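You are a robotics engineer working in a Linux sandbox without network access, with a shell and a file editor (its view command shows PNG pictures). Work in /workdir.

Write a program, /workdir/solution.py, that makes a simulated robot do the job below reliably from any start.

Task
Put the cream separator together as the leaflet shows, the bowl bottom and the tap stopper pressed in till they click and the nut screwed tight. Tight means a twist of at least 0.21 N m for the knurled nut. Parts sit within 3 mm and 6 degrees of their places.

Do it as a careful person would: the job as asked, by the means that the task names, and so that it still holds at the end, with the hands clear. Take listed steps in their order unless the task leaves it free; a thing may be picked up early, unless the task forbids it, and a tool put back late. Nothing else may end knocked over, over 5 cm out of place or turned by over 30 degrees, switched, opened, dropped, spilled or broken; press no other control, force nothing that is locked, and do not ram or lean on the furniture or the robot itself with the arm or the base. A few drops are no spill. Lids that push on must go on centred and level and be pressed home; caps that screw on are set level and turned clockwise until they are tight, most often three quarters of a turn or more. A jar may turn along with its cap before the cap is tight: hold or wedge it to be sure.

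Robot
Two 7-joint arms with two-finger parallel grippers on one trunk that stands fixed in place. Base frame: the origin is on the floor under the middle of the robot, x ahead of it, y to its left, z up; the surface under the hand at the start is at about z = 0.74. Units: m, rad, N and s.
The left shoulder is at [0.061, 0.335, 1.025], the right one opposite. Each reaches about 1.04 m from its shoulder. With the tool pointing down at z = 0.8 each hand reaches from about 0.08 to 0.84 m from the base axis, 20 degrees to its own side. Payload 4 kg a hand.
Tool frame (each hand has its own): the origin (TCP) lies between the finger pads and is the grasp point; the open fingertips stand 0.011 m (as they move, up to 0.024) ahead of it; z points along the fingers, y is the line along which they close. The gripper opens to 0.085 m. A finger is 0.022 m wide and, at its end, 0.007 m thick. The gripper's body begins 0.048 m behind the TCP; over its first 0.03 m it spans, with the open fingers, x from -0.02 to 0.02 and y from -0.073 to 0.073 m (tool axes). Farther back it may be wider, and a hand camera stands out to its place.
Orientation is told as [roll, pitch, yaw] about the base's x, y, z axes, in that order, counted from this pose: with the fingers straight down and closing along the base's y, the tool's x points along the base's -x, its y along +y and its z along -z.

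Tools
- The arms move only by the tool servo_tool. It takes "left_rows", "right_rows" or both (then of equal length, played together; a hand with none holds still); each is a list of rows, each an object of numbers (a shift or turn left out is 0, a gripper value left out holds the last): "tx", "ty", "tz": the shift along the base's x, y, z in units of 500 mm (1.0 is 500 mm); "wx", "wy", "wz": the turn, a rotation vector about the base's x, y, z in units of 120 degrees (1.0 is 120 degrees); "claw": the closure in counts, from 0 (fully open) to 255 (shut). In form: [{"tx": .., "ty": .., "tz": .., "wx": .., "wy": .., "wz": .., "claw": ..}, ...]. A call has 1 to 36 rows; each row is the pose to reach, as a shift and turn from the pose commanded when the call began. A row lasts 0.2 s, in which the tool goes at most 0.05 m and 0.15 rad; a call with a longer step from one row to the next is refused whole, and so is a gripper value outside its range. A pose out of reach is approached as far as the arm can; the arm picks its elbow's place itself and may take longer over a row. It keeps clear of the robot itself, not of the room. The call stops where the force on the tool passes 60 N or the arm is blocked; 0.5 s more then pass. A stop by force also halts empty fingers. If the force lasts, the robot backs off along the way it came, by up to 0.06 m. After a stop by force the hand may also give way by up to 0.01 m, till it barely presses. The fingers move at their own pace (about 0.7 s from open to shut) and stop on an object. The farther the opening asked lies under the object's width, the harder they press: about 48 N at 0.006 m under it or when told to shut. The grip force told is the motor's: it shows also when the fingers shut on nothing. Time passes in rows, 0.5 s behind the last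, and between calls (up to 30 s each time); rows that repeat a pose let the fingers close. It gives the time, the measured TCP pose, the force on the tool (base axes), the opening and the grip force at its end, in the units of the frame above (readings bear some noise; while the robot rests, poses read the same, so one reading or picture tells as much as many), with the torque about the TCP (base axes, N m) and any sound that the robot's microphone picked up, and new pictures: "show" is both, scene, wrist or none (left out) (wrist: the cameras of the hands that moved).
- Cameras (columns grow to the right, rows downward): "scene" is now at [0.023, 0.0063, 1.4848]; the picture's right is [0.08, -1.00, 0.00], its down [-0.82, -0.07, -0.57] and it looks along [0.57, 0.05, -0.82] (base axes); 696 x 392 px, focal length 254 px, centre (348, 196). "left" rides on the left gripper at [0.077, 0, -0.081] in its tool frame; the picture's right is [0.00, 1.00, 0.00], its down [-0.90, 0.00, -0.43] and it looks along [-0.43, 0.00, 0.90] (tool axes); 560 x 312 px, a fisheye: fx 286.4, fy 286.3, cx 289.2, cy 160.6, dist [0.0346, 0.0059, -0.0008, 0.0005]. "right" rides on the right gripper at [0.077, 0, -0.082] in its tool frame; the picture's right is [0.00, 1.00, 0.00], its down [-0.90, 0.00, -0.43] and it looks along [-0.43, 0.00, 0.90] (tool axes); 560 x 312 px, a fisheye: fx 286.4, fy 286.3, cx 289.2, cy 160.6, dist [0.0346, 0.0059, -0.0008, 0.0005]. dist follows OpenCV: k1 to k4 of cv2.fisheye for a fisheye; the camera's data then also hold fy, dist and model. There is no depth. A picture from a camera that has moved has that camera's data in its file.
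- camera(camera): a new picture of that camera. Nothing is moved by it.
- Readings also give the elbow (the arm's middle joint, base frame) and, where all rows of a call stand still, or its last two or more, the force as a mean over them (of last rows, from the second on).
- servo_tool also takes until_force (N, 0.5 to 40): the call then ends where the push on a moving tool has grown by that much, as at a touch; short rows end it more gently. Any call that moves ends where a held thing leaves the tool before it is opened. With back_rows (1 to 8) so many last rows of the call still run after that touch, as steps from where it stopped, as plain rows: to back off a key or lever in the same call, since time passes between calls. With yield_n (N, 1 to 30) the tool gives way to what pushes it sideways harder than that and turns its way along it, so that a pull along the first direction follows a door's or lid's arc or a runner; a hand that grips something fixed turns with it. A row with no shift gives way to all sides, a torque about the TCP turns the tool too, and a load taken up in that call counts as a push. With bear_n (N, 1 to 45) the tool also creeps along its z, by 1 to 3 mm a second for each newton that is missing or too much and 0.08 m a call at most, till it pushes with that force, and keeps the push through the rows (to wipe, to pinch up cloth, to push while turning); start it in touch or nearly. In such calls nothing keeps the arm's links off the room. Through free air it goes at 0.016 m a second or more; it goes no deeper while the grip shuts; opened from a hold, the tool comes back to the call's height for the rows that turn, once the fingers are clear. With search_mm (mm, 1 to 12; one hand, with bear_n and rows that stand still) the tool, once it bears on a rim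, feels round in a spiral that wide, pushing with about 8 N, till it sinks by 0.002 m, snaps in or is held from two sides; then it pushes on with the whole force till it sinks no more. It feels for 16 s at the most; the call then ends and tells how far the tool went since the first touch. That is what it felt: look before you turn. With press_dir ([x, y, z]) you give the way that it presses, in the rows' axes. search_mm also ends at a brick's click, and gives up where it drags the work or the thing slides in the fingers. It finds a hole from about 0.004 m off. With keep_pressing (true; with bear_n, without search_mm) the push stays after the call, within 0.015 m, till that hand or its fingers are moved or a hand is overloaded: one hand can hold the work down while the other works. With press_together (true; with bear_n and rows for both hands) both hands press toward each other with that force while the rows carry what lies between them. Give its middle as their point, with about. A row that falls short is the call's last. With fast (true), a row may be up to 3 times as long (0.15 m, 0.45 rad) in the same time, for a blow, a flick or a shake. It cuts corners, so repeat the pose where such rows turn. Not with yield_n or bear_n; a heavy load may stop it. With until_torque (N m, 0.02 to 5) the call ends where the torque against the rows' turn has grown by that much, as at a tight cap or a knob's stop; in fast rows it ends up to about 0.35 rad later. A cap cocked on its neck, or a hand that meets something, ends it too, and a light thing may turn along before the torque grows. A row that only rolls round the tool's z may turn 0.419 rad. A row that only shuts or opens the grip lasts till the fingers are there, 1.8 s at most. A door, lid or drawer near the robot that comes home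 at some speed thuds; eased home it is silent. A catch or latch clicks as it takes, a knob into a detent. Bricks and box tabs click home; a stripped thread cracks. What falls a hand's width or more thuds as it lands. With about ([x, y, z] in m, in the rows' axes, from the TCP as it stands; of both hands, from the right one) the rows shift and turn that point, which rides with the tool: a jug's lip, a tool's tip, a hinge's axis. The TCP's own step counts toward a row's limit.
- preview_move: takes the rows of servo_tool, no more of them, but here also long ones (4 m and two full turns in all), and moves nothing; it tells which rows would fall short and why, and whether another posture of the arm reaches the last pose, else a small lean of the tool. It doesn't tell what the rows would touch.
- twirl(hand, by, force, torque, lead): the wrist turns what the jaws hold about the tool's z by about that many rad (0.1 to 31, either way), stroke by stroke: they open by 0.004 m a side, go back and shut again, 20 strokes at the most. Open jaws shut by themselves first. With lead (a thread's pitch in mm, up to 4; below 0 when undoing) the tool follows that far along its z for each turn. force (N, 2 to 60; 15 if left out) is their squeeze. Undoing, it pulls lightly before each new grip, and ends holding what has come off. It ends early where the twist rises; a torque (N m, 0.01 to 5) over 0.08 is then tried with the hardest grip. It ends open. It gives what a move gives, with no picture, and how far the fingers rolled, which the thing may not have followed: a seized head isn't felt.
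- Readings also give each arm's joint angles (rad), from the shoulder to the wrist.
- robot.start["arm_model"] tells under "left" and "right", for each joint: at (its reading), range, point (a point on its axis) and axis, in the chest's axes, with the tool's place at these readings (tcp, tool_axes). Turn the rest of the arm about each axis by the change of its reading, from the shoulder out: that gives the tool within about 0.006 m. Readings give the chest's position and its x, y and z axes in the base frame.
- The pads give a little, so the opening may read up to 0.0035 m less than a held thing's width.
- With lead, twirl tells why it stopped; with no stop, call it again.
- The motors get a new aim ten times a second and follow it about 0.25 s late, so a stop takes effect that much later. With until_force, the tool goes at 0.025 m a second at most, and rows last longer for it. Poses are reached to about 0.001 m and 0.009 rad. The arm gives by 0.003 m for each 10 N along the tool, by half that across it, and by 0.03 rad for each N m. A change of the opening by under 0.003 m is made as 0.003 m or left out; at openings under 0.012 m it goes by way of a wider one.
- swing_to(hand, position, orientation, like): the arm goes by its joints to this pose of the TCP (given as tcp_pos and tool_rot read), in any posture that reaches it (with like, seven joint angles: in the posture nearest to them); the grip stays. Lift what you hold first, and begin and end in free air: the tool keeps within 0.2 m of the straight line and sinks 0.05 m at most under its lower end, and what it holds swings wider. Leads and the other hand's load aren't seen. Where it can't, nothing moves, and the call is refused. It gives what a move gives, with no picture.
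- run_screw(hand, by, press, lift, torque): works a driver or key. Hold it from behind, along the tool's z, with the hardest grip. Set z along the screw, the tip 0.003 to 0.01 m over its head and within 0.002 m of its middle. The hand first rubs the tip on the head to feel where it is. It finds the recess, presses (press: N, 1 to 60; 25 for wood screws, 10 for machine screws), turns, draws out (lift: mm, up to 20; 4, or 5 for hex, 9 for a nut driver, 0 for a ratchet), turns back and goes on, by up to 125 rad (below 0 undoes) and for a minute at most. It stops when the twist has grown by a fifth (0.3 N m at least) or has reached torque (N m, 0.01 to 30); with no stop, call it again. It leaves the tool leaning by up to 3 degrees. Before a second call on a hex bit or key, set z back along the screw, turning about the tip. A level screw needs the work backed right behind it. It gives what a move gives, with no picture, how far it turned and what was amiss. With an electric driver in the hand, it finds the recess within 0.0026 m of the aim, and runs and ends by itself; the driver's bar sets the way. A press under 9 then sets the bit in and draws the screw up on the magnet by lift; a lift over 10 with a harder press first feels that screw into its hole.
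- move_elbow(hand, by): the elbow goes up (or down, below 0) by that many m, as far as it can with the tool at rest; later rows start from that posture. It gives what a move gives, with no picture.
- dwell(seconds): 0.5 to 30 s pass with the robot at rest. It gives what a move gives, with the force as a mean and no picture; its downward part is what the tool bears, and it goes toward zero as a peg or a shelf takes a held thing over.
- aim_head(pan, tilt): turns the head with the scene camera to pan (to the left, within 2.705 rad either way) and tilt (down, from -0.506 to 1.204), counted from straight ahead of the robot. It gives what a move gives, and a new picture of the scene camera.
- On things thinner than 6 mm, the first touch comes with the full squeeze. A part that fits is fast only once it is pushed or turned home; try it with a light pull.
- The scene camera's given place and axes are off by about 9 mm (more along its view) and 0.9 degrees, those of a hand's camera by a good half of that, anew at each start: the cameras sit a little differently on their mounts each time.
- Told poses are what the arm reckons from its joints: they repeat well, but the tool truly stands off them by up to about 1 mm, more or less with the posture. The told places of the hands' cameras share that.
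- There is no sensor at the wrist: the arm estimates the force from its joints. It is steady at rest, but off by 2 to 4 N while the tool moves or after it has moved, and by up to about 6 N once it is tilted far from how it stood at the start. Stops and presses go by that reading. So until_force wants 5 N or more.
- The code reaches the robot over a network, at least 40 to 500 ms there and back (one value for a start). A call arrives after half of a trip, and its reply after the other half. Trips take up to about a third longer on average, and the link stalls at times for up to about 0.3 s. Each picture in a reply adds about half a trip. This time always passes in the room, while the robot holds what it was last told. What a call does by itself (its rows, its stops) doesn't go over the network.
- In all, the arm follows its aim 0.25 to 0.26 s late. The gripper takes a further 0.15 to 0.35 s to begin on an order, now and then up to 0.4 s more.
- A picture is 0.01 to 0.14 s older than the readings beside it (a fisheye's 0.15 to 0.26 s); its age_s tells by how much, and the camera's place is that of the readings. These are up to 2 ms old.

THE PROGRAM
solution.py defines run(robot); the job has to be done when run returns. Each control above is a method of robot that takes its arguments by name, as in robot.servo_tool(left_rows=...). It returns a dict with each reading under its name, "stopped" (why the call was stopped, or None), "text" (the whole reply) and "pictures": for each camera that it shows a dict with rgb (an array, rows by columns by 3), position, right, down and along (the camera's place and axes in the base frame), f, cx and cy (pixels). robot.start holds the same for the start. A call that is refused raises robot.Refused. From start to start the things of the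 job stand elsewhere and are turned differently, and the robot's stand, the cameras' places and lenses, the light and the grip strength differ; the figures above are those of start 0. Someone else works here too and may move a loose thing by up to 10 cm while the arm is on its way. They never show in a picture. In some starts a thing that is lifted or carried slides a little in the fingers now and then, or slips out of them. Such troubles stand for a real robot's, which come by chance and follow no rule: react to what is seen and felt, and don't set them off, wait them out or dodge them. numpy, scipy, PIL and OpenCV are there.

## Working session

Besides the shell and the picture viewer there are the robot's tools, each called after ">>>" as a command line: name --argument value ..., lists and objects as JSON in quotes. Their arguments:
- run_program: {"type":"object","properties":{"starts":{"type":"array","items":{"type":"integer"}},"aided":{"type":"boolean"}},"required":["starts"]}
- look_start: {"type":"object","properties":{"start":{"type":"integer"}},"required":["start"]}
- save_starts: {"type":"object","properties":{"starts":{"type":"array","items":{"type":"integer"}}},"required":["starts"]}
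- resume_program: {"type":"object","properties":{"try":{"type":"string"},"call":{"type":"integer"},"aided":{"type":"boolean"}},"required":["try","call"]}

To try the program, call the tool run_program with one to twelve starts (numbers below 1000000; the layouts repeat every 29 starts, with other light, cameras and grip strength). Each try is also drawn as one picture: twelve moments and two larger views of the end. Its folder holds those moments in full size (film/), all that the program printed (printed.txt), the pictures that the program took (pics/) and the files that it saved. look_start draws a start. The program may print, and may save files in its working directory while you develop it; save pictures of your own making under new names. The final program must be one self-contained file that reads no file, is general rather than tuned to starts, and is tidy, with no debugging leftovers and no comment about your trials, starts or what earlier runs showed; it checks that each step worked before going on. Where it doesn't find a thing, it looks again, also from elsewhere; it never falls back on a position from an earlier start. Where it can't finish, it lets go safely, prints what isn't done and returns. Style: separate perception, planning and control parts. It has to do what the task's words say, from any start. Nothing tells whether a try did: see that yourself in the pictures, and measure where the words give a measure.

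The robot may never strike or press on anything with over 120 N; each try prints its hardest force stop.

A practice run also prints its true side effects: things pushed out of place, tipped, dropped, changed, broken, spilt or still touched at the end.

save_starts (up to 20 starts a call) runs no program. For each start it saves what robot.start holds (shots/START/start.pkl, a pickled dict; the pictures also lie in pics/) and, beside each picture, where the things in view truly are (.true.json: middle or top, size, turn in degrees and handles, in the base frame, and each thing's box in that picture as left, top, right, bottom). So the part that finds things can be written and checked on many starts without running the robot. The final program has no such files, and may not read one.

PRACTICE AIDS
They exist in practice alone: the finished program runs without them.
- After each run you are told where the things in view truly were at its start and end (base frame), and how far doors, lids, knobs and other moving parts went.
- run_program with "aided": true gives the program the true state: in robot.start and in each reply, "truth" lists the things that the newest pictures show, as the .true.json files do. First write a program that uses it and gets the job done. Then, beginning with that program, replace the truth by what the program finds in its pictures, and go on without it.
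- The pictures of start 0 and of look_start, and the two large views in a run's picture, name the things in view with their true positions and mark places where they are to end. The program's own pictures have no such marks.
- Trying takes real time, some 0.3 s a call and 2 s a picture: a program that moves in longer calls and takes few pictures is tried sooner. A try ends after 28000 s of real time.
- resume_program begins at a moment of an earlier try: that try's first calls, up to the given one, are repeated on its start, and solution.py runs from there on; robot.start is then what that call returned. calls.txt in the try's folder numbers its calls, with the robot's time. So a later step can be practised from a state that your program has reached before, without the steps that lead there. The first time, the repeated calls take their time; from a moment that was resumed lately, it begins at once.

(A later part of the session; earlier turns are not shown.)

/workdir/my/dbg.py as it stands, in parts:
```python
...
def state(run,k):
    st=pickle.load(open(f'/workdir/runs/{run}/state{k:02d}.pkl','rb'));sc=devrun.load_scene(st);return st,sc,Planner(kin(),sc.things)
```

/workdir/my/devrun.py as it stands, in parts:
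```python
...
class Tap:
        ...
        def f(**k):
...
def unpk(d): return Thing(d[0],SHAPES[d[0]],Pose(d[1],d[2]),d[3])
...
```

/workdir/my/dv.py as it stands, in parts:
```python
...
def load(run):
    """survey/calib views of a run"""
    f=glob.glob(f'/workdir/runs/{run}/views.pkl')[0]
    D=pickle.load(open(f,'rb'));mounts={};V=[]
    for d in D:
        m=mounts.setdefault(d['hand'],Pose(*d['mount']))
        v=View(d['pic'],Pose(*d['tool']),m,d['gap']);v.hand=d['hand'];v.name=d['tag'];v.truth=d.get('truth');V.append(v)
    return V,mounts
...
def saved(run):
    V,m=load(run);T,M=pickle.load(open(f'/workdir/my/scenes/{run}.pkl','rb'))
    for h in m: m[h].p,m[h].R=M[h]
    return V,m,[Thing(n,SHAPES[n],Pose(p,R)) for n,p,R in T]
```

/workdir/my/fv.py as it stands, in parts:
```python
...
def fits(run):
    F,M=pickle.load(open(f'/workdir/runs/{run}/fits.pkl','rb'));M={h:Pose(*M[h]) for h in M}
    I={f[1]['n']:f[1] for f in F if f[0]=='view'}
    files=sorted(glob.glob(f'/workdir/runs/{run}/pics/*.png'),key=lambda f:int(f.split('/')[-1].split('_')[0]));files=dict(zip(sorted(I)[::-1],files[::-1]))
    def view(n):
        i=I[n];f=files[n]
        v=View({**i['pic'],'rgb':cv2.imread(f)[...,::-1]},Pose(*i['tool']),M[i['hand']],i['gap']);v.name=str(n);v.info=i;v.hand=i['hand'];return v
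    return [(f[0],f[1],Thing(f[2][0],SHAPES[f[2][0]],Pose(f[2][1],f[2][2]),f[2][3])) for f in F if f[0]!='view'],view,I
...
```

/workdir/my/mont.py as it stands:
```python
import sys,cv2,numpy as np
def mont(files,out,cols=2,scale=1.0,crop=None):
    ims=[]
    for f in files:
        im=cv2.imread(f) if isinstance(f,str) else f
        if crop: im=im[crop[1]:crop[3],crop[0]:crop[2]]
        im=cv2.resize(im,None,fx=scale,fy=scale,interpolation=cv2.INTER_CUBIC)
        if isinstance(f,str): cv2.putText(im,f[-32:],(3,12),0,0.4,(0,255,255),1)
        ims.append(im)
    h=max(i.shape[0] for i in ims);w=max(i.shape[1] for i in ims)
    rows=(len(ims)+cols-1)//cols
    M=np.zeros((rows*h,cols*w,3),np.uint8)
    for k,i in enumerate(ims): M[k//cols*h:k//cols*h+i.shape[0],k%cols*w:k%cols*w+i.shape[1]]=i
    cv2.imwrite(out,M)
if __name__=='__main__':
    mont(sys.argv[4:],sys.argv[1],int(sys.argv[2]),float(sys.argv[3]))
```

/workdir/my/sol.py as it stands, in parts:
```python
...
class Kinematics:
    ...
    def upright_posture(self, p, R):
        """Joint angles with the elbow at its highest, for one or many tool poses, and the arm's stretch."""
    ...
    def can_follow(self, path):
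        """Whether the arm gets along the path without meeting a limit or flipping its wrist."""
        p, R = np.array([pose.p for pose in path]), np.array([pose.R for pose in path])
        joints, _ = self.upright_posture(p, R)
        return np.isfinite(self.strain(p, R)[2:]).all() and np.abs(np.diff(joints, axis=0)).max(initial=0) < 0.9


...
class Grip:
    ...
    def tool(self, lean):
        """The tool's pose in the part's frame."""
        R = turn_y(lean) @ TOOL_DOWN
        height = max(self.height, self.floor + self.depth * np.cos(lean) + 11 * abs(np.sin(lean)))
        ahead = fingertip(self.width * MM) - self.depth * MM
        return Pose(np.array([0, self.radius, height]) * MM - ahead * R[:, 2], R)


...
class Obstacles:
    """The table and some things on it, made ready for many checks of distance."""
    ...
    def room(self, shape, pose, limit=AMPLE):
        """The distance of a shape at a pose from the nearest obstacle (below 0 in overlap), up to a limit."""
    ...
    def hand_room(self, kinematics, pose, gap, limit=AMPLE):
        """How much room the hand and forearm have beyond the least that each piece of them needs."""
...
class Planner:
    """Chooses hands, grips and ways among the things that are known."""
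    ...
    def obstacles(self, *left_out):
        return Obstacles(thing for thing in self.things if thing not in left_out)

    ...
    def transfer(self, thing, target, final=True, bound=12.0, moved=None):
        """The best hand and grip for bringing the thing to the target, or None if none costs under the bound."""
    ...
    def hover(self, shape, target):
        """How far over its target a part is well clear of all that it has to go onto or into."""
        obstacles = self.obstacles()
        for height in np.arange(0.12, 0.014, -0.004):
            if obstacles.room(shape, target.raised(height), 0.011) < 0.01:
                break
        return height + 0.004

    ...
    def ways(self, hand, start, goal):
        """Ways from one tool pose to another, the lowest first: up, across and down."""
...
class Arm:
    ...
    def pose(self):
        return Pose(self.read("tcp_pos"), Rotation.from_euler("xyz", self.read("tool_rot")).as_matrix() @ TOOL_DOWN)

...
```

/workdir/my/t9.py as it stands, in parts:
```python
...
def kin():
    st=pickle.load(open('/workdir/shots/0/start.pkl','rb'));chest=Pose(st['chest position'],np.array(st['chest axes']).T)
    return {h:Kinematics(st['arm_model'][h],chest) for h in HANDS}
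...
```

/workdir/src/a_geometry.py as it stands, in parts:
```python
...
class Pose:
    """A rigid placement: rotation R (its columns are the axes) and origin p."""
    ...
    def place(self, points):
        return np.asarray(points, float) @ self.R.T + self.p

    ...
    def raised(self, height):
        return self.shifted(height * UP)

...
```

View /workdir/start0/pics/000_scene.png

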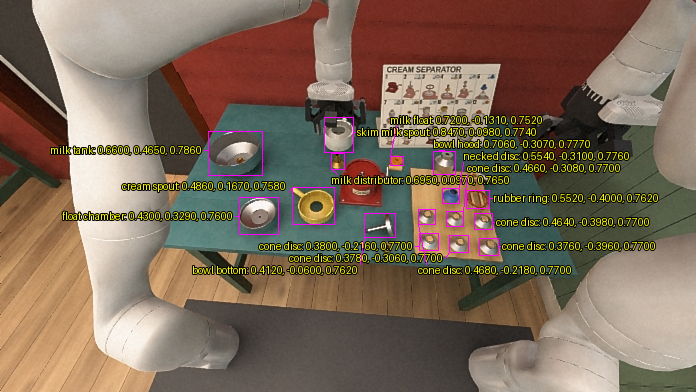

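```bash
cd /workdir; sed -i "s/'rests|seen at|^##\\\\s+(pressed|started|twirled)'/r'rests|seen at|^##\\\\s+(pressed|started|twirled)'/" my/lg.py; python3 my/lg.py 017_start1 73 104; echo; python3 my/lg.py 017_start5 655 690; echo;  python3 my/lg.py 017_start8 73 100;  python3 my/lg.py 017_start8 132 151
```

```text
73 t164 r13 p[510.2 -60.6 923.7] F[-1.  0.6 0.8] g85.2
76 t170 r17 p[486.6 -61.8 923.8] F[0.9 0.6 -1.2] g85.2
  rest bowl bottom True s0.64 p[530.3 -97.2 778.1] d[-0.2 -1.3 2.2] t111.2
  rest knurled nut True s0.81 p[472.5 -98.9 740. ] d[-0.1 -0.6 0. ] t0.0
  plan bowl bottom right finalTrue c3.6 lean-90 tilt26/90 drop0 h42
79 t176 r18 p[502.1 -58.4 850.2] F[-0.6 0.5 -0.8] g31.6
80 t178 r8 p[507. -58.1 818. ] F[-0.5 0.1 -1.6] g31.6
  rest bowl bottom True s0.47 p[530.3 -97. 778.4] d[0. 0.2 0.2] t111.2
  rest knurled nut True s0.57 p[472.5 -98.9 740. ] d[0. 0. -0.] t0.0
83 t182 r4 {until_force: 10.0} p[499.7 -66.4 773.9] F[-2.  0.4 -0.5] g31.6
84 t184 r1 p[499.7 -66.4 774. ] F[-1.8 0.4 -0.6] g13.6
85 t185 r3 p[507.3 -58.7 819. ] F[-1.2 0.1 -3.7] g13.6
  held bowl bottom s0.64 d[0. -0.3 0. ] r[0.8 -0.6 -0. ]
88 t193 r25 p[638.8 -100.1 939.6] F[-1.1 -1.7 -3.9] g13.6
89 t196 r10 p[664.6 -43.7 894.2] F[-2.7 0.5 -3.2] g13.6
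  held bowl bottom s0.25 d[0.2 -0.2 0.4] r[0.6 -6. -0. ] SLID
92 t198 r1 p[664.6 -43.6 894. ] F[-1.9 -1. -1.5] g32.0
93 t203 r19 p[619.5 -80.9 1072. ] F[1.6 0.9 -1.1] g85.2
94 t204 r1 p[616.9 -82.6 1081.4] F[0.5 0.4 0.1] g85.2
97 t207 r3 p[532.4 -131.8 1040.6] F[1.9 0.7 -1.6] g85.2
100 t211 r10 p[470.5 -499.9 1140.2] F[2. 0.5 0.2] g85.2
101 t215 swing_to right p[470.3 -499.8 1140.3] F[0.3 0.1 -0.4] g85.2
102 t218 l13 p[675.8 114.8 1040.4] F[0.1 0.4 1. ] g84.8

656 t1433 l13 p[469.9 500.9 1140.2] F[0.8 -0.6 -1.9] g84.6
657 t1435 swing_to left p[469.7 499.5 1140. ] F[0.5 -0.2 -1.2] g84.6
658 t1438 r8 p[629.3 -398.7 913.9] F[0.2 0.3 -0.6] g84.6
661 t1444 r17 p[665.4 -410.3 919. ] F[1.4 1.8 0.3] g84.6
  rest tap stopper True s0.84 p[724. -401.6 745. ] d[0.2 -1.1 -2.3] t78.8
  plan tap stopper right finalTrue c1.5 lean-66 tilt13/66 drop0 h96
664 t1451 r16 p[625.2 -396.7 829.1] F[1.9 0.4 -0.2] g40.2
  rest tap stopper True s0.82 p[723.9 -401.6 744.9] d[-0.1 -0. -0.1] t78.7
667 t1456 r4 {until_force: 10.0} p[625.3 -397.2 784.4] F[0.8 2. 0.3] g40.2
668 t1458 r1 p[625.4 -397.1 784.6] F[1.1 1.9 0.4] g25.7
669 t1459 r3 p[625. -397.  829.2] F[0.8 0.5 -2.1] g25.7
  held tap stopper s0.73 d[0. 0. 0.] r[-0.2 0.1 0.1]
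672 t1470 r36 p[523.2 -129.3 1131.7] F[0.5 0.9 -1.4] g25.7
673 t1474 r15 p[505.  -49.2 1096.5] F[0.2 1.1 -1.8] g21.8
674 t1474 r2 p[505.  -49.4 1097. ] F[0.2 1.5 -1.8] g17.9 STOP r1 the held thing left the tool; the commanded pose is now the
  held tap stopper s0.08 d[-0. -0. 0.] r[0. -0. 0.]
676 t1477 r1 p[505.  -49.5 1096.9] F[0.4 1.3 -1.8] g40.2
677 t1482 r21 p[471.4 -78.8 1116.2] F[-0.3 1.5 -0.3] g85.0
678 t1484 r6 p[467.1 -83.2 1085.6] F[0.3 0.7 0.9] g85.0
681 t1490 r13 p[505.6 -16.1 1090.7] F[0.3 1. -1.2] g85.0
684 t1496 r19 p[534.2 -66.5 1092.2] F[-0.4 1.1 -0.5] g85.0
685 t1498 r6 p[543.  -81.5 1091.4] F[1.1 1.2 0. ] g85.0
688 t1504 r11 p[469.8 -500.2 1140. ] F[1.3 0.9 0.5] g85.0
689 t1506 swing_to right p[470.1 -499.8 1139.9] F[0.1 2. -0.2] g85.0
690 t1507 l1 p[469.6 499.6 1139.9] F[1.9 1.4 -1.7] g84.6

73 t157 r12 p[484.6 -69.2 932.2] F[0.8 -0.7 -1. ] g85.2
76 t163 r17 p[461.3 -68.8 933.3] F[-1.3 0.5 -0.9] g85.2
  rest cone disc True s0.61 p[432.6 -156.5 761.5] d[-0.5 -0.2 -0.1] t0.0
  rest bowl bottom True s0.36 p[471.4 -35.4 788.9] d[-0.4 -0. -1. ] t117.0
  plan bowl bottom right finalTrue c2.6 lean74 tilt43/74 drop0 h42
79 t168 r18 p[412.5 -85.9 855.6] F[-1.3 0.9 0. ] g32.0
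80 t173 r18 p[472.5 -111.9 811.8] F[-1. -2.3 2.4] g32.0
  rest cone disc True s0.39 p[432.4 -156.1 761.8] d[-0.2 0.3 0.3] t0.0
  rest bowl bottom True s0.46 p[471.3 -35.3 789.6] d[-0.  0.1 0.8] t117.2
83 t176 r4 {until_force: 10.0} p[472.3 -81.7 779.2] F[-2.2 0.4 0.8] g32.0
84 t178 r1 p[472.3 -81.6 779.2] F[-1.8 0.2 0.9] g13.7
85 t179 r4 p[472.1 -111.8 812.9] F[-1.  0.3 -1.8] g13.7
  held bowl bottom s0.42 d[0.1 -0.1 0.1] r[0.2 -0.2 -0.2]
88 t182 r24 p[472.6 -112.7 923.1] F[0. -0.8 -1.2] g6.0 STOP r5 the held thing left the tool; the commanded pose is now the heard: thud
##  bowl bottom: the arm fell short on its way
89 t186 r18 p[530.2  0.4 929.5] F[-0.3 -1.8 -1. ] g6.0
90 t190 r12 p[530.7 38.1 898. ] F[0.4 -0.6 -0.7] g6.0
  held bowl bottom s0.10 d[0.1 -0.  0. ] r[0. -0. -0.]
93 t192 r1 p[530.5 37.8 897.9] F[-0.5 -0.4 -0.3] g32.0
94 t197 r15 p[465.7  15.7 1080.3] F[-1.2 0.5 1.4] g85.2
97 t200 r9 p[524. -115.3 1039.6] F[-0.6 -0.7 2.2] g85.2
100 t205 r13 p[469.6 -499.5 1139.3] F[-0.2 -0.3 0.8] g85.2
134 t260 r10 p[470.8 -499.3 1140.6] F[-1.5 -0.4 1.6] g85.2
##  bowl bottom: the bowl bottom is not in the fingers
135 t294 r13 p[402.5 -48.1 953.8] F[-0.5 -1.  1. ] g85.2
138 t300 r17 p[427.3 -18.5 958.8] F[-0.2 -2.  0.2] g85.2
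  rest bowl bottom True s0.77 p[451.3 -22.9 751.1] d[-0.1 -0.6 -0.9] t16.3
  plan bowl bottom left finalTrue c0.5 lean-15 tilt4/15 drop0 h72
141 t306 r19 p[465.5 -454.8 1122.5] F[-0.3 -0.9 -0.5] g85.2
143 t308 swing_to right p[470.2 -499.4 1139.9] F[-1.5 -0.1 2.1] g85.2
144 t312 l15 p[431.8 -31.6 878.2] F[-0.2 -0.4 -0.1] g32.8
  rest bowl bottom True s0.63 p[451.4 -22.5 751.1] d[0.1 0.3 -0. ] t16.4
147 t317 l4 {until_force: 10.0} p[431.8 -28.5 832.1] F[-0.5 -0.3 0.8] g32.4
148 t319 l1 p[431.7 -28.3 832.3] F[-0.5 0.  0.6] g13.7
149 t320 l3 p[431.8 -31.9 878. ] F[0.3 0.3 -2.2] g13.7
  held bowl bottom s0.59 d[-0.1 0. -0. ] r[0.2 0. -0. ]
##  bowl bottom: no way with enough room
##  bowl bottom: no way with enough room
##  bowl bottom: no way with enough room
##  bowl bottom: no way with enough room
== step 99 after call 151
== step 99 after call 151
```

```bash
cd /workdir; python3 my/lg.py 017_start2 73 135;  python3 my/lg.py 017_start2 176 224
```

```text
73 t157 r13 p[538.4 -50.3 930.8] F[1.8 1.9 0.3] g85.2
76 t163 r17 p[515. -48.6 930. ] F[-0.2 1.3 1.8] g85.2
  rest cone disc True s0.74 p[433.2 -104.7 761.4] d[0.5 0.4 -0. ] t0.0
  rest milk distributor True s0.65 p[645.7 -24.1 740. ] d[0.2 0.3 -0.1] t0.0
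  rest bowl bottom True s0.52 p[528. -94.8 787.4] d[0.6 0.8 0.2] t117.9
  plan bowl bottom left finalFalse c2.4 lean-111 tilt28/0 drop0 h58
79 t186 r19 p[473.8 -457.8 1119.6] F[0.5 2.4 0.4] g85.2
81 t188 swing_to right p[470.2 -499.9 1140.4] F[-0.7 0.3 -0.7] g85.2
82 t193 l16 p[502. -46.9 815. ] F[-1.3 -1.5 -1.4] g31.5
  rest cone disc True s0.72 p[432.8 -104.5 761.6] d[-0.4 0.2 0.2] t0.0
  rest milk distributor True s0.64 p[646.6 -24.3 739.9] d[0.9 -0.2 -0.1] t0.0
  rest bowl bottom False s0.52 p[528. -94.8 787.4] d[0. 0. 0.] t117.9
85 t197 l7 p[493.4  3.1 1080.7] F[0.6 1.8 -0.9] g85.2
88 t200 l5 p[527.1 109. 1040.4] F[0. 0.9 1.3] g85.2
91 t204 l10 p[494.  -74.2 1085.9] F[-1.8 -2.1 1.7] g85.2
##  bowl bottom: the bowl bottom was not where it had been
94 t210 l13 p[505.5 -18. 924.3] F[0.9 -0.7 0.9] g85.2
97 t215 l17 p[534.1 -44.1 929.9] F[-2.  0.1 -0.3] g85.2
  rest cone disc True s0.68 p[432.5 -104.8 761.5] d[-0.3 -0.2 -0.1] t0.0
  rest milk distributor True s0.61 p[646.4 -25.2 740. ] d[-0.2 -0.9 0.1] t0.0
  rest bowl bottom True s0.69 p[527.6 -95.5 787. ] d[0.3 -0.2 -0.9] t118.2
  plan bowl bottom right finalFalse c5.9 lean125 tilt26/19 drop0 h58
100 t231 l15 p[470.2 499.2 1139.5] F[0.1 -2.7 0. ] g85.2
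101 t233 swing_to left p[470.1 500.4 1139.6] F[0.9 -2.5 0.7] g85.2
102 t238 r15 p[507.2 -53.2 829.5] F[0.3 -6.7 23.6] g33.6
##  bowl bottom: the arm fell short on its way
103 t241 r12 p[534.2 -48.4 913.3] F[0.6 0.3 0.5] g84.9
##  bowl bottom: the arm fell short on its way
104 t242 r1 p[538.2 -48.9 929.9] F[0.3 0.3 -0.4] g84.9
107 t247 r17 p[515.3 -48.8 929.5] F[-0.2 1.3 1. ] g84.9
  rest cone disc True s0.74 p[433.3 -104.8 761.5] d[0.8 -0.  0.1] t0.0
  rest milk distributor True s0.64 p[646. -24.1 740. ] d[-0.4 1.1 -0. ] t0.0
  rest bowl bottom False s0.69 p[527.6 -95.5 787. ] d[0. 0. 0.] t118.2
110 t252 r17 p[468.2 -89.8 1081.2] F[0.2 0.2 -0.7] g84.9
113 t257 r13 p[507.9 -22.4 1086.6] F[-0.2 -0.2 0. ] g84.9
116 t263 r19 p[537.3 -72.8 1086.7] F[0.2 2.5 0.9] g84.9
117 t264 r6 p[546.4 -88.5 1087.3] F[0.7 1.3 0.5] g84.9
##  bowl bottom: the bowl bottom was not where it had been
120 t272 r13 p[498.9 -47.1 924.7] F[0.5 -0.2 1.6] g84.9
123 t277 r17 p[525.1 -18.5 930.1] F[0.5 1. 0.4] g84.9
  rest milk distributor True s0.64 p[645.9 -24.2 740. ] d[-0. -0.1 -0. ] t0.0
  rest bowl bottom True s0.60 p[544.2 -64.6 787.6] d[0.  0.3 -0. ] t118.0
  plan bowl bottom left finalFalse c3.6 lean100 tilt46/11 drop0 h42
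126 t292 r19 p[474.8 -454.4 1120.2] F[0.4 0.9 0.4] g84.9
128 t295 swing_to right p[470.5 -499.6 1139.7] F[0.1 1.8 1.5] g84.9
129 t299 l18 p[589. 322.6 987.9] F[-0.1 -1.9 1. ] g32.1
130 t304 l20 p[496.4 -25.6 807.6] F[2.3 -1. -1.4] g32.1
  rest milk distributor True s0.68 p[645.8 -24.3 740. ] d[-0.1 -0.2 -0. ] t0.0
  rest bowl bottom True s0.56 p[544.1 -64.5 787.6] d[-0.1 0.1 0.1] t117.9
133 t307 l4 {until_force: 10.0} p[528.9 -27.4 776.4] F[1.3 -1.9 1. ] g32.1
134 t309 l1 p[528.8 -27.2 776.4] F[1.7 -0.6 0.2] g13.5
135 t310 l3 p[496. -25.4 807.7] F[1.9 0.7 -3.5] g13.5
177 t385 l11 p[469.6 499.3 1139.5] F[0. -0.3 -1. ] g85.2
178 t388 swing_to left p[470.3 499.3 1140. ] F[-1.1 1.2 0.5] g85.2
179 t391 r8 p[532.9 -284.9 917.4] F[-0.6 -0.2 1.8] g84.9
  rest cone disc True s0.75 p[433. -284.9 761.5] d[0.2 0.2 0. ] t0.0
  rest necked disc True s0.79 p[520.7 -194.8 761.5] d[-0.  0.3 0. ] t0.0
  rest rubber ring True s0.73 p[521. -284.7 760. ] d[0.2 0.2 -0. ] t0.0
  plan rubber ring right finalTrue c1.3 lean-36 tilt36/36 drop4 h0
182 t396 r12 p[555. -276.6 831.2] F[-0.3 1.  1. ] g15.3
  rest cone disc True s0.70 p[433.2 -284.9 761.5] d[0.2 -0. -0. ] t0.0
  rest necked disc True s0.67 p[520.8 -195.1 761.7] d[0.1 -0.3 0.2] t0.0
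  rest rubber ring True s0.73 p[521. -284.8 760. ] d[0. -0.1 0. ] t0.0
185 t400 r4 {until_force: 10.0} p[555.7 -277.  786.7] F[0.2 1.5 2.1] g15.3
186 t401 r1 p[555.5 -276.9 786.7] F[-0.2 1.4 2.8] g5.1
187 t402 r3 p[555.5 -277.4 832. ] F[0.1 1.1 -1.4] g5.1
  held rubber ring s0.52 d[2.7 -0.7 1.8] r[-1.5 -1.5 1.5] SLID
190 t412 r36 p[508.5 69.2 927.6] F[0.1 -0.8 1.5] g5.1
  held rubber ring s0.49 d[-0.1 -0.3 -0.1] r[-0.4 0.2 0.1]
194 t415 r1 p[508.2 68.9 891.5] F[2.1 0. 0.9] g5.1
195 t416 r3 {until_force: 8.0} p[507.6 68.5 874.7] F[1.5 0. 2.6] g5.1
##  rubber ring: rests 3.3 mm over its place
196 t417 r1 p[508.2 68.8 875.6] F[0.8 -0.4 2.2] g14.7
197 t419 r3 p[508.2 68.2 921. ] F[0.4 0. -0.9] g14.7
200 t424 r15 p[507.2 70.1 954.7] F[0.7 0.3 -0.4] g85.2
##  rubber ring: seen at [-0.1 0.8 0.4] tilt 1.9 score 0.58
== step 2 after call 202
203 t427 r5 p[609.8 -44.8 914.1] F[0.6 -0.2 -0.5] g85.2
  rest milk distributor True s0.76 p[646. -24.4 740. ] d[0.2 -0.1 0. ] t0.0
  rest milk float True s0.70 p[647.2 73.8 740. ] d[0.2 0.3 0. ] t0.0
  rest tap stopper True s0.84 p[730.4 -138.3 745.5] d[0.9 0. -0.9] t78.8
  plan milk distributor left finalTrue c0.5 lean10 tilt10/10 drop0 h38
206 t432 r14 p[470.8 -499.6 1139.3] F[-0.1 0.9 0.3] g85.2
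207 t434 swing_to right p[469.7 -499.8 1140.4] F[0.9 0.3 0.5] g85.2
208 t439 l16 p[644.2 -22.5 835.9] F[-0.5 0.9 -0.5] g39.9
  rest milk distributor True s0.73 p[645.6 -24.5 740. ] d[-0.4 -0.1 0. ] t0.0
  rest milk float True s0.66 p[647.2 73.5 740. ] d[0.1 -0.3 -0. ] t0.0
  rest tap stopper True s0.78 p[730.2 -137.9 746.7] d[-0.2 0.3 1.1] t78.8
211 t443 l4 {until_force: 10.0} p[643.6 -23.6 790.1] F[2.2 0.8 1.3] g39.9
212 t445 l1 p[643.5 -23.6 790.1] F[2.3 0.9 1.2] g21.3
213 t446 l3 p[644.2 -23.5 834.9] F[0.4 0.5 -2. ] g21.3
  held milk distributor s0.62 d[-0.1 0.1 -0.1] r[-0.1 -0.3 0. ]
216 t451 l12 p[524. 100.7 984.5] F[1. 1. -2.] g21.3
  held milk distributor s0.61 d[0. -0. -0.] r[-0.2 -0.2 -0. ]
219 t454 l1 p[522.6 101.7 983.8] F[0.7 0.7 -0.8] g21.3
220 t459 l16 {until_force: 8.0} p[523.3 101.7 901. ] F[1.9 -0.1 3.6] g21.3 STOP r16 force
##  milk distributor: rests 4.9 mm over its place
221 t476 l3 {bear_n: 8.0, , search_mm: 4} p[522.4 101. 900.5] F[7. 8.4 7.5] g21.3 the left tool went since the first touch: [-0.001, -0.0006, -0.0005]
222 t477 l2 {until_force: 8.0} p[522.4 101.1 900.5] F[-0.9 -0.7 1.5] g21.3 STOP r2 force c
##  milk distributor: rests 4.5 mm over its place
223 t481 l9 {until_force: 25} p[522.2 101.1 983.8] F[1.1 1.3 -2. ] g21.3
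##  milk distributor: it caught on the way down
224 t482 l1 p[523.3 101.4 983.8] F[1.5 -0.4 -1.1] g21.3
```

```bash
cd /workdir; cat my/truth.py | head -30; cat my/fv.py my/dbg.py my/dv.py; ls shots | head -40 | tr '\n' ' '; ls shots/0 shots/0/pics; python3 - <<'E'
import pickle
F,m=pickle.load(open('runs/017_start8/fits.pkl','rb'))
v=[f[1] for f in F if f[0]=='view']
for i in v[-3:]:
    print(i['n'],[t for t in i['truth'] if 'bowl bottom' in str(t)])
print(v[-1]['truth'][:2] if isinstance(v[-1]['truth'],list) else v[-1]['truth'])
E
cat runs/017_start7/printed.txt | tail -20; free -g; nproc; df -h /workdir | tail -1
```

```text
import json,glob,collections
def things(s):
    d={}
    for f in glob.glob(f'/workdir/shots/{s}/pics/*.true.json'):
        for t in json.load(open(f))['things']:
            d[(t['name'],tuple(t['centre']))]=t
    return list(d.values())
if __name__=='__main__':
    by=collections.defaultdict(list)
    for s in range(29):
        for t in things(s): by[t['name']].append((s,t))
    for n,l in by.items():
        print(n,len(l),l[0][1]['size'], set(tuple(t['size']) for s,t in l))
        if n in('cone disc','necked disc'): continue
        print('  '+' | '.join(f"{s}:{t['centre'][0]:.2f},{t['centre'][1]:.2f},{t['centre'][2]:.3f} y{t['yaw']:.0f} t{t['tilt']}" for s,t in l))
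from dv import *
import json
def fits(run):
    F,M=pickle.load(open(f'/workdir/runs/{run}/fits.pkl','rb'));M={h:Pose(*M[h]) for h in M}
    I={f[1]['n']:f[1] for f in F if f[0]=='view'}
    files=sorted(glob.glob(f'/workdir/runs/{run}/pics/*.png'),key=lambda f:int(f.split('/')[-1].split('_')[0]));files=dict(zip(sorted(I)[::-1],files[::-1]))
    def view(n):
        i=I[n];f=files[n]
        v=View({**i['pic'],'rgb':cv2.imread(f)[...,::-1]},Pose(*i['tool']),M[i['hand']],i['gap']);v.name=str(n);v.info=i;v.hand=i['hand'];return v
    return [(f[0],f[1],Thing(f[2][0],SHAPES[f[2][0]],Pose(f[2][1],f[2][2]),f[2][3])) for f in F if f[0]!='view'],view,I
if __name__=='__main__':
    run=sys.argv[1];F,view,I=fits(run);ims=[]
    for a in sys.argv[3:]:
        n=int(a.rstrip('rf'));v=view(n);T=[t for k,ns,t in F if n==ns[-1]]
        if a[-1]=='f' or not T: ims.append(draw(v,T,1));continue
        t=min(T,key=lambda t:np.linalg.norm(t.centre-v.tool.p))
        ims.append(draw(v,[] if a[-1]=='r' else [t],crop=(t.centre,t.shape.radius*1.15),text=f'{n} {t.name} {t.score:.2f}',size=420))
    mont(ims,'/workdir/my/a.png',int(sys.argv[2]))
from fv import *
import devrun
from t9 import kin
def state(run,k):
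    st=pickle.load(open(f'/workdir/runs/{run}/state{k:02d}.pkl','rb'));sc=devrun.load_scene(st);return st,sc,Planner(kin(),sc.things)
import sys,pickle,glob,time;sys.path.insert(0,'/workdir/my')
import sol;from sol import *
from mont import mont
np.set_printoptions(precision=3,suppress=True,linewidth=170)
R0=np.diag([-1.,1.,-1.])
def rpy2R(r): return Rotation.from_euler('xyz',r).as_matrix()@R0
def nominal():
    a=np.array([-0.4305,0,0.9026]);a/=np.linalg.norm(a);r=np.array([0,1.,0]);return Pose([0.0768,0,-0.0815],np.c_[r,np.cross(a,r),a])
def oldviews(run,mounts,src='tcp'):
    out=[]
    for f in sorted(glob.glob(f'/workdir/runs/{run}/v_*.pkl')):
        d=pickle.load(open(f,'rb'));h=d['cam']
        if h=='scene':continue
        p=d['pic'];tool=Pose(d[h+'_tcp_pos'],rpy2R(d[h+'_tool_rot']))
        if src!='tcp':
            M=np.c_[p['right'],p['down'],p['along']];u,_,w=np.linalg.svd(M);t2=Pose(p['position'],u@w)@nominal().inverse()
            tool=t2 if src=='cam' else Pose(tool.p,t2.R)
        v=View(p,tool,mounts[h],d[h+'_finger_gap']);v.hand=h;v.name=f.split('/')[-1][2:-4];v.d=d;out.append(v)
    return out
def draw(v,things,scale=2,crop=None,others=(),text=None,size=None):
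    im=np.clip(v.rgb[...,::-1],0,255).astype(np.uint8)
    x0=y0=0
    if crop is not None:
        c=v.project(crop[0]);r=int(np.clip(crop[1]/np.linalg.norm(crop[0]-v.camera.p)*286,15,156))
        x0=int(np.clip(c[0]-r,0,560-2*r));y0=int(np.clip(c[1]-r,0,312-2*r));im=im[y0:y0+2*r,x0:x0+2*r]
        scale=(size or 400)/(2*r)
    im=cv2.resize(im,None,fx=scale,fy=scale,interpolation=cv2.INTER_CUBIC)
    for t in things:
        P,_,_,w,_=t.shape.edges(t.pose.local(v.camera.p));P=t.pose.place(P)
        for u,k in zip(v.project(P),w):
            q=((u-[x0,y0]+0.5)*scale-0.5)
            cv2.circle(im,(int(round(q[0])),int(round(q[1]))),1 if scale>1.5 else 0,(0,255,0) if k==1 else (255,0,255),-1)
    cv2.putText(im,text or getattr(v,'name',''),(3,12),0,0.45,(0,255,255),1)
    return im
def load(run):
    """survey/calib views of a run"""
    f=glob.glob(f'/workdir/runs/{run}/views.pkl')[0]
    D=pickle.load(open(f,'rb'));mounts={};V=[]
    for d in D:
        m=mounts.setdefault(d['hand'],Pose(*d['mount']))
        v=View(d['pic'],Pose(*d['tool']),m,d['gap']);v.hand=d['hand'];v.name=d['tag'];v.truth=d.get('truth');V.append(v)
    return V,mounts
def findbase(v):
    X,Y=np.mgrid[0.4:0.8:0.002,-0.25:0.25:0.002];im=v.sample(v.project(np.dstack([X,Y,0*X+0.836])))
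    red=((im[...,0]>1.3*im[...,1])&(im[...,0]>1.3*im[...,2])&(im[...,1]<1.3*im[...,2]+10)).astype(np.float32)
    y,x=np.mgrid[-40:41,-40:41];rr=np.hypot(x,y)*0.002;k=(rr<0.061)*1.0-((rr>0.064)&(rr<0.074))*1.0
    sc=cv2.filter2D(red,-1,k.astype(np.float32));i=sc.argmax();return np.array([X.flat[i],Y.flat[i],0.74])
def truth(V):
    d={}
    for v in V:
        for t in v.truth or []: d[(t['name'],tuple(t['centre']))]=t
    return list(d.values())
def calibrated(run):
    V,m=load(run)
    for h in HANDS:
        vs=[v for v in V if v.hand==h and v.name=='calib']
        T=[Thing('base',SHAPES['base'],Pose(findbase(vs[0]),turn_z(-np.pi/2)))]
        calibrate(m[h],vs,T,[stiffness([.02,.02,.002],[.002,.002,.1])],[vs[0],vs[1]])
    return V,m,T[0]
def plane(v,pose,xr,yr,res=0.001,grid=0.02):
    """picture of the plane z=0 of pose; x up, y left"""
    X,Y=np.meshgrid(np.arange(xr[1],xr[0],-res),np.arange(yr[1],yr[0],-res),indexing='ij')
    im=np.clip(v.sample(v.project(pose.place(np.dstack([X,Y,0*X]))))[...,::-1],0,255).astype(np.uint8).copy()
    for x in np.arange(np.ceil(xr[0]/grid),xr[1]/grid)*grid:
        r=int(round((xr[1]-x)/res));im[r:r+1,::3]=(0,0,0);cv2.putText(im,'%d'%round(x*1000),(0,r),0,0.35,(255,255,0),1)
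    for y in np.arange(np.ceil(yr[0]/grid),yr[1]/grid)*grid:
        c=int(round((yr[1]-y)/res));im[::3,c:c+1]=(0,0,0);cv2.putText(im,'%d'%round(y*1000),(c,10),0,0.35,(255,255,0),1)
    return im
def saved(run):
    V,m=load(run);T,M=pickle.load(open(f'/workdir/my/scenes/{run}.pkl','rb'))
    for h in m: m[h].p,m[h].R=M[h]
    return V,m,[Thing(n,SHAPES[n],Pose(p,R)) for n,p,R in T]
0 1 10 11 12 13 14 15 16 17 18 19 2 20 21 22 23 24 25 26 27 28 3 4 5 6 7 8 9 shots/0:
pics
start.pkl

shots/0/pics:
000_left.json
000_left.png
000_left.true.json
000_right.json
000_right.png
000_right.true.json
000_scene.json
000_scene.png
000_scene.true.json
140 [{'name': 'bowl bottom', 'centre': [0.439, -0.024, 0.794], 'size': [0.074, 0.074, 0.09], 'yaw': 80.0, 'tilt': 17, 'foot_top_z': [0.736, 0.851]}]
146 [{'name': 'bowl bottom', 'centre': [0.439, -0.024, 0.794], 'size': [0.074, 0.074, 0.09], 'yaw': 80.0, 'tilt': 17, 'foot_top_z': [0.736, 0.851]}]
151 [{'name': 'bowl bottom', 'centre': [0.439, -0.028, 0.839], 'size': [0.074, 0.074, 0.09], 'yaw': 80.0, 'tilt': 16, 'foot_top_z': [0.782, 0.896]}]
[{'name': 'rubber ring', 'centre': [0.521, -0.336, 0.762], 'size': [0.072, 0.072, 0.005], 'yaw': -90.0, 'tilt': 0, 'foot_top_z': [0.76, 0.765]}, {'name': 'milk distributor', 'centre': [0.689, -0.289, 0.765], 'size': [0.054, 0.054, 0.05], 'yaw': -92.0, 'tilt': 0, 'foot_top_z': [0.74, 0.79]}]
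  rubber ring: the arm fell short on its way
  rubber ring: the rubber ring is not in the fingers
  milk tank: the arm fell short on its way
  milk tank: the milk tank is not in the fingers
               total        used        free      shared  buff/cache   available
Mem:               3           0           3           0           0           3
Swap:              0           0           0
2
/dev/vda        252G  1.7G   80G   3% /
```

```bash
cd /workdir; grep -n -B3 -A12 "started" runs/017_start5/log.txt | cut -c1-260; grep -h -A2 "held" runs/017_start5/log.txt | grep -B1 -h "held" | head -0; grep -B2 "held" runs/017_start4/log.txt runs/017_start7/log.txt -h | grep -v "^--" | awk '/held/{print $2,$3,g} {g=$NF}' | sort | uniq -c
```

```text
540-##   knurled nut: rests 8.8 mm over its place
541-521 t1008 w1212 servo_tool right {'right_rows': 14, 'bear_n': 8.0, 'press_dir': [0, 0, -1]} p[525.3 -49.8 942. ] F[-1.7 -1.7  6.1] g32.0  
542-522 t1012 w1233 servo_tool right {'right_rows': 14, 'bear_n': 8.0, 'press_dir': [0, 0, -1]} p[524.8 -50.4 941.5] F[-1.3 -0.7  8.5] g32.0  
543:##   started: 8.0
544-523 t1077 w1445 twirl right {'by': 25, 'force': 20, 'torque': 0.35, 'lead': 1.2} p[524.6 -50.1 938.7] F[0.3 1.1 1.3] g48.0  fingers rolled: 14.137 strokes: 6
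545-##   twirled: 5.2 False
546-524 t1140 w1667 twirl right {'by': 25, 'force': 20, 'torque': 0.35, 'lead': 1.2} p[525.1 -49.9 936.9] F[ 0.5  1.  -0.6] g48.0  fingers rolled: 12.566 strokes: 5
547-##   twirled: 3.4 False
548-525 t1194 w1851 twirl right {'by': 25, 'force': 20, 'torque': 0.35, 'lead': 1.2} p[525.  -50.1 935.1] F[ 0.9  0.2 -1. ] g48.0 STOP the twist at the wrist rose to the torque asked for fingers rolled: 7.4 strokes: 5 stopped: the twist at the wrist rose to th
549-##   twirled: 1.6 True
550-526 t1196 w1852 servo_tool right {'right_rows': 1} p[525.  -50.1 935.1] F[ 1.   0.1 -0.9] g45.2  
551-527 t1197 w1853 servo_tool right {'right_rows': 3} p[524.4 -50.5 980. ] F[ 1.2  1.2 -0.7] g45.2  
552-528 t1198 w1854 servo_tool right {'right_rows': 2} p[524.5 -50.3 979.7] F[ 1.2  1.1 -0.4] g45.2  
553-530 t1202 w1857 servo_tool right {'right_rows': 8} p[ 467.3  -83.9 1000.4] F[-1.   1.7 -0.5] g85.0  
554-531 t1203 w1858 servo_tool right {'right_rows': 2} p[467.4 -83.6 999.9] F[-0.2  1.8 -0.6] g85.0  
555-##   knurled nut: seen at [ 0.  -0.2 -0.5] tilt 0.8 score 0.77
      4 bowl bottom g13.7
      4 bowl hood g38.9
      2 cone disc g54.0
      4 cone disc g54.4
      3 cone disc g54.7
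      6 cone disc g55.2
      9 cone disc g55.6
      2 cream spout g3.6
      2 cream spout g4.3
      2 float chamber g3.6
      2 float chamber g4.3
      2 knurled nut g31.6
      1 knurled nut g31.7
      3 knurled nut g32.0
      2 milk distributor g20.4
      2 milk distributor g21.2
      4 milk float g13.7
      1 milk tank g0.0
      2 milk tank g3.2
      2 milk tank g4.3
      1 milk tank g5.2
      4 necked disc g28.8
      1 rubber ring g0.0
      2 rubber ring g5.2
      3 rubber ring g5.6
      4 skim milk g3.6
      1 t214 w380 ]
      1 t983 w1764 0.7]
      4 tap stopper g25.2
      2 tap stopper g25.6
```

```bash
cd /workdir; cat my/t9.py; python3 my/truth.py | cut -c1-1300 | grep -A1 -E "^(bowl bottom|tap stopper|separator|base|.*stand)" ; python3 my/truth.py | grep -v "^  " | cut -c1-100; grep -h "twirl" runs/017_start[47]/log.txt | cut -c1-250
```

```text
from dv import *
def kin():
    st=pickle.load(open('/workdir/shots/0/start.pkl','rb'));chest=Pose(st['chest position'],np.array(st['chest axes']).T)
    return {h:Kinematics(st['arm_model'][h],chest) for h in HANDS}
SEQ=['bowl bottom','rubber ring','milk distributor']+['cone disc']*6+['necked disc','bowl hood','knurled nut','skim milk spout','cream spout','float chamber','milk float','milk tank','tap stopper']
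def desc(t):
    l=(t.pick.part.inverse()@t.pick.tool);return f"{t.hand[0]}{'' if t.final else '*'} c{t.cost:.1f} l{angle_between(-l.axis,UP)/DEG:.0f} t{angle_between(-t.pick.tool.axis,UP)/DEG:.0f}"+(f" d{t.place.drop*1000:.0f}" if t.place.drop else '')
def one(run):
    V,m,K=saved(run);region=table_top([v for v in V if v.name=='survey']);P=Planner(kin(),K);base=K[0];done=[];out=run;nd=0
    for t in K:
        if t.pose.tilt<7*DEG and t.name not in('cone disc','necked disc','rubber ring'): t.pose=Pose([*t.pose.p[:2],0.74 if t.pose.p[2]<0.745 else 0.75],turn_z(t.pose.yaw))
    for nm in SEQ:
        th=[t for t in K if t.name==nm and t not in done][0];part=PARTS[nm]
        seat=Pose(base.pose.p+UP*(part.seat+(2.7*nd if nm=='cone disc' else 0))*MM,turn_z(base.pose.yaw+part.spout*DEG));nd+=nm=='cone disc'
        t0=time.time();out+=f' | {nm.split()[-1][:4]}'
        for k in range(3):
            tr=P.next_transfer(th,seat,region,5.0)
            if not tr: out+=' NONE';break
            out+=' '+desc(tr)
            held=th.at(tr.pick.tool.inverse()@tr.pick.part)
            r=P.route(tr.hand,tr.pick.tool.shifted(tr.pick.way*STANDOFF),tr.place.tool.raised(0.09 if tr.final and 0<SEQ.index(nm)<13 and nm!='knurled nut' else 0.03),tr.grip.width*MM,held,th)
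            if r is None: out+=' NOROUTE'
            th.pose=tr.place.part
            if tr.final:break
        th.pose=seat;done.append(th);dt=time.time()-t0
        if dt>8: out+=f' {dt:.0f}s'
    print(out,flush=True)
if __name__=='__main__':
    import multiprocessing as mp
    cv2.setNumThreads(1)
    runs=[r.split('/')[-1] for r in sorted(glob.glob('/workdir/runs/00[89]_*'))][int(sys.argv[1]):int(sys.argv[2])]
    with mp.Pool(2) as p:p.map(one,runs,1)
bowl bottom 29 [0.074, 0.074, 0.09] {(0.074, 0.074, 0.09)}
  0:0.41,-0.06,0.762 y-150 t111 | 1:0.50,-0.07,0.762 y180 t111 | 2:0.53,-0.06,0.766 y90 t118 | 3:0.61,-0.12,0.762 y-99 t111 | 4:0.82,-0.50,0.761 y-7 t111 | 5:0.68,-0.02,0.762 y61 t111 | 6:0.49,-0.13,0.762 y166 t111 | 7:0.51,-0.12,0.767 y-64 t119 | 8:0.47,-0.07,0.768 y-89 t117 | 9:0.65,-0.13,0.766 y60 t118 | 10:0.71,-0.22,0.762 y-30 t111 | 11:0.57,-0.12,0.766 y107 t118 | 12:0.50,-0.05,0.762 y174 t111 | 13:0.56,-0.57,0.762 y6 t111 | 14:0.55,0.03,0.762 y44 t111 | 15:0.72,-0.06,0.762 y81 t111 | 16:0.47,-0.01,0.762 y-179 t111 | 17:0.70,-0.07,0.762 y63 t111 | 18:0.82,-0.02,0.762 y-88 t111 | 19:0.78,-0.33,0.762 y0 t111 | 20:0.73,0.03,0.762 y-136 t111 | 21:0.74,-0.24,0.767 y-172 t104 | 22:0.62,-0.41,0.767 y91 t104 | 23:0.58,-0.13,0.767 y152 t104 | 24:0.47,-0.36,0.762 y163 t111 | 25:0.48,-0.41,0.762 y-149 t111 | 26:0.55,-0.14,0.762 y-137 t111 | 27:0.63,-0.09,0.761 y-74 t111 | 28:0.70,-0.17,0.767 y-8 t104
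rubber ring 29 [0.072, 0.072, 0.005] {(0.072, 0.072, 0.005)}
milk distributor 29 [0.054, 0.054, 0.05] {(0.054, 0.054, 0.05)}
cone disc 174 [0.056, 0.056, 0.016] {(0.056, 0.056, 0.016)}
necked disc 29 [0.056, 0.056, 0.028] {(0.056, 0.056, 0.028)}
bowl hood 29 [0.072, 0.072, 0.062] {(0.072, 0.072, 0.062)}
skim milk spout 29 [0.186, 0.117, 0.068] {(0.186, 0.117, 0.068)}
cream spout 29 [0.132, 0.159, 0.036] {(0.132, 0.159, 0.036)}
float chamber 29 [0.117, 0.117, 0.04] {(0.117, 0.117, 0.04)}
milk tank 29 [0.176, 0.176, 0.092] {(0.176, 0.176, 0.092)}
milk float 28 [0.05, 0.05, 0.025] {(0.05, 0.05, 0.025)}
bowl bottom 29 [0.074, 0.074, 0.09] {(0.074, 0.074, 0.09)}
knurled nut 1 [0.032, 0.032, 0.013] {(0.032, 0.032, 0.013)}
358 t610 w1063 twirl right {'by': 25, 'force': 20, 'torque': 0.35, 'lead': 1.2} p[623.8   0.2 939.9] F[1.  0.2 0.8] g47.3  fingers rolled: 13.614 strokes: 5
##   twirled: 5.9 False
359 t672 w1258 twirl right {'by': 25, 'force': 20, 'torque': 0.35, 'lead': 1.2} p[624.7   0.3 936.5] F[-0.1  0.7  0.1] g47.3  fingers rolled: 12.741 strokes: 5
##   twirled: 2.5 False
360 t725 w1424 twirl right {'by': 25, 'force': 20, 'torque': 0.35, 'lead': 1.2} p[624.9   0.3 934.8] F[ 1.   2.7 -0.5] g47.3 STOP the twist at the wrist rose to the torque asked for fingers rolled: 7.854 strokes: 5 stopped: the twist at the wrist ros
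##   twirled: 0.8 True
439 t715 w1196 twirl right {'by': 25, 'force': 20, 'torque': 0.35, 'lead': 1.2} p[575.1  -0.3 938.4] F[-0.4  0.  -1.7] g47.2  fingers rolled: 13.963 strokes: 5
##   twirled: 5.0 False
440 t775 w1400 twirl right {'by': 25, 'force': 20, 'torque': 0.35, 'lead': 1.2} p[574.5  -0.1 936.7] F[ 0.   0.2 -1. ] g47.2  fingers rolled: 12.566 strokes: 5
##   twirled: 3.3 False
441 t829 w1592 twirl right {'by': 25, 'force': 20, 'torque': 0.35, 'lead': 1.2} p[575.1   0.  935. ] F[ 0.8 -0.3 -0.4] g47.2 STOP the twist at the wrist rose to the torque asked for fingers rolled: 7.679 strokes: 5 stopped: the twist at the wrist ros
##   twirled: 1.6 True
```

```bash
cd /workdir; cat > my/b29.py <<'E'
from dv import *
def base_of(s):
    st=pickle.load(open(f'/workdir/shots/{s}/start.pkl','rb'));p=st['pictures']['scene']
    X,Y=np.mgrid[0.4:0.9:0.002,-0.35:0.35:0.002];P=np.dstack([X,Y,0*X+0.83])-p['position']
    z=P@p['along'];u=(P@p['right'])/z*p['f']+p['cx'];v=(P@p['down'])/z*p['f']+p['cy']
    im=cv2.remap(p['rgb'].astype(np.float32),u.astype(np.float32),v.astype(np.float32),1)
    red=((im[...,0]>1.5*im[...,1])&(im[...,0]>1.5*im[...,2])&(im[...,1]<1.3*im[...,2]+10)).astype(np.float32)
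    y,x=np.mgrid[-50:51,-50:51];rr=np.hypot(x,y)*0.002;k=(rr<0.061)*1.0-((rr>0.07)&(rr<0.095))*0.8
    sc=cv2.filter2D(red,-1,k.astype(np.float32));i=sc.argmax();return X.flat[i],Y.flat[i],sc.max()
if __name__=='__main__':
    print(' | '.join('%d: %.3f %.3f %d'%(s,*base_of(s)) for s in range(29)))
E
cd my; python3 b29.py; cat ../runs/017_start7/calls.txt | head -5
```

```text
0: 0.576 0.000 2261 | 1: 0.666 -0.044 2322 | 2: 0.556 0.108 2257 | 3: 0.658 0.016 2337 | 4: 0.604 0.016 2308 | 5: 0.534 -0.066 2206 | 6: 0.582 -0.034 2246 | 7: 0.574 0.014 2304 | 8: 0.538 0.042 2292 | 9: 0.584 0.032 2288 | 10: 0.516 -0.052 1774 | 11: 0.558 0.056 2283 | 12: 0.676 0.038 2332 | 13: 0.596 -0.104 2073 | 14: 0.704 0.046 2297 | 15: 0.634 -0.002 2261 | 16: 0.572 0.098 2298 | 17: 0.566 -0.058 2273 | 18: 0.644 0.052 2330 | 19: 0.568 0.058 2310 | 20: 0.586 0.046 2281 | 21: 0.640 -0.034 2228 | 22: 0.538 0.056 2283 | 23: 0.620 0.068 2302 | 24: 0.682 0.106 2247 | 25: 0.630 0.096 2340 | 26: 0.636 0.010 2232 | 27: 0.546 0.050 2317 | 28: 0.570 0.036 2307
1 1.0 s servo_tool
2 7.4 s swing_to
3 8.1 s servo_tool
4 15.4 s swing_to
5 16.7 s servo_tool
```

```bash
cd /workdir/my; cat > t10.py <<'E'
from dbg import *
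st,sc,P=state('017_start8',99)
F,M=pickle.load(open('/workdir/runs/017_start8/fits.pkl','rb'))
h=[f for f in F if f[0]=='held'][-1];w=devrun.unpk(h[2]);held=devrun.unpk(h[3])
r=devrun.unpk([f for f in F if f[0]=='rest'][-1][2])
seat=Pose([*st['spindle']['left'],TABLE+.092]);print(sc.base.pose.p,sc.base.pose.yaw/DEG,r.pose.p)
sc.loose.append(r);P=Planner(kin(),sc.things);t=P.transfer(r,seat);sc.loose.remove(r);P=Planner(kin(),sc.things)
aim=Pose(*st['aims']['left']);k=P.kinematics['left']
goal=t.place.tool.raised(P.hover(r.shape,seat));print(goal.p,k.upright_posture(aim.p,aim.R),k.upright_posture(goal.p,goal.R))
ob=P.obstacles()
print(ob.hand_room(k,aim,0.0137,.03),ob.room(held.shape,aim@held.pose,.03),ob.hand_room(k,goal,0.0137,.03),ob.room(held.shape,goal@held.pose,.03))
for path in list(P.ways('left',aim,goal))[:40:3]:
    print(k.can_follow([aim,*path]),len(path),np.array([ob.room(held.shape,p@held.pose,.03) for p in path]).round(3)*1000)
for o in sc.things: print(o.name,o.pose.p, Obstacles([o]).room(held.shape,aim@held.pose,.1))
V,m,K=saved('008_start14');print(K[0].pose.p)
E
python3 t10.py
```

```text
[0.5 0.  0.7] -90.1430554390905 [ 0.5 -0.   0.8]
[0.5 0.  0.9] (array([ 0.8,  0.7, -0. ,  1.4,  0.1,  1.1, -0.8]), np.float64(0.5553187437125862)) (array([ 0.5,  0.9, -0. ,  0.9, -0. ,  1.6, -0. ]), np.float64(0.6604942699830713))
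0.03 0.011483272726659138 0.03 0.012373209203744179
True 5 [ -7. -10.  -7.   1.  12.]
True 8 [ 8.  8.  8. -4. -4. -1.  7. 12.]
True 15 [ 8. 10. 26. 26. 19. 12.  7.  4.  4.  7.  1.  1. -1.  5. 12.]
True 11 [ 8. 11. 28. 28. 20. 15. 13. 14. 14. 14. 12.]
True 19 [ 8. 11. 28. 28. 24. 22. 21. 22. 23. 25. 27. 10.  1.  0.  4.  8. 14. 14. 12.]
True 13 [ 8. 15. 30. 30. 30. 30. 30. 30. 30. 30. 30. 28. 12.]
True 19 [ 8. 15. 30. 30. 30. 30. 30. 30. 30. 30. 30. 30. 28. 29. 30. 30. 30. 28. 12.]
True 22 [ 8. 17. 30. 30. 30. 30. 30. 30. 30. 30. 30. 30. 30. 30. 30. 30. 30. 30. 30. 30. 28. 12.]
True 18 [ 8. 19. 30. 30. 30. 30. 30. 30. 30. 30. 30. 30. 30. 30. 30. 30. 30. 12.]
True 26 [ 8. 19. 30. 30. 30. 30. 30. 30. 30. 30. 30. 30. 30. 30. 30. 30. 30. 30. 30. 30. 30. 30. 30. 30. 30. 12.]
True 22 [ 8. 15. 30. 30. 30. 30. 30. 30. 30. 30. 30. 30. 30. 30. 30. 30. 30. 30. 30. 30. 30. 12.]
True 28 [ 8. 15. 30. 30. 30. 30. 30. 30. 30. 30. 30. 30. 30. 30. 30. 30. 30. 30. 30. 30. 30. 30. 30. 30. 30. 30. 30. 12.]
True 30 [ 8. 16. 30. 30. 30. 30. 30. 30. 30. 30. 30. 30. 30. 30. 30. 30. 30. 30. 30. 30. 30. 30. 30. 30. 30. 30. 30. 30. 30. 12.]
True 27 [ 8. 17. 30. 30. 30. 30. 30. 30. 30. 30. 30. 30. 30. 30. 30. 30. 30. 30. 30. 30. 30. 30. 30. 30. 30. 30. 12.]
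base [0.5 0.  0.7] 0.011483272726659138
board [ 0.5 -0.2  0.7] 0.045683034511425746
leaflet [ 0.8 -0.2  0.7] 0.045683034511425746
cone disc [ 0.3 -0.2  0.8] 0.045683034511425746
cone disc [ 0.3 -0.2  0.8] 0.045683034511425746
cone disc [ 0.3 -0.3  0.8] 0.045683034511425746
cone disc [ 0.4 -0.2  0.8] 0.045683034511425746
cone disc [ 0.4 -0.2  0.8] 0.045683034511425746
cone disc [ 0.4 -0.3  0.8] 0.045683034511425746
necked disc [ 0.5 -0.2  0.8] 0.045683034511425746
rubber ring [ 0.5 -0.3  0.8] 0.045683034511425746
milk tank [0.6 0.4 0.7] 0.045683034511425746
float chamber [0.4 0.5 0.7] 0.045683034511425746
skim milk spout [0.7 0.1 0.7] 0.045683034511425746
cream spout [0.4 0.3 0.7] 0.045683034511425746
bowl hood [ 0.6 -0.2  0.8] 0.045683034511425746
milk distributor [ 0.7 -0.3  0.7] 0.045683034511425746
milk float [0.3 0.1 0.7] 0.045683034511425746
tap stopper [ 0.6 -0.   0.7] 0.045683034511425746
knurled nut [ 0.3 -0.1  0.7] 0.045683034511425746
[0.7 0.1 0.7]
```

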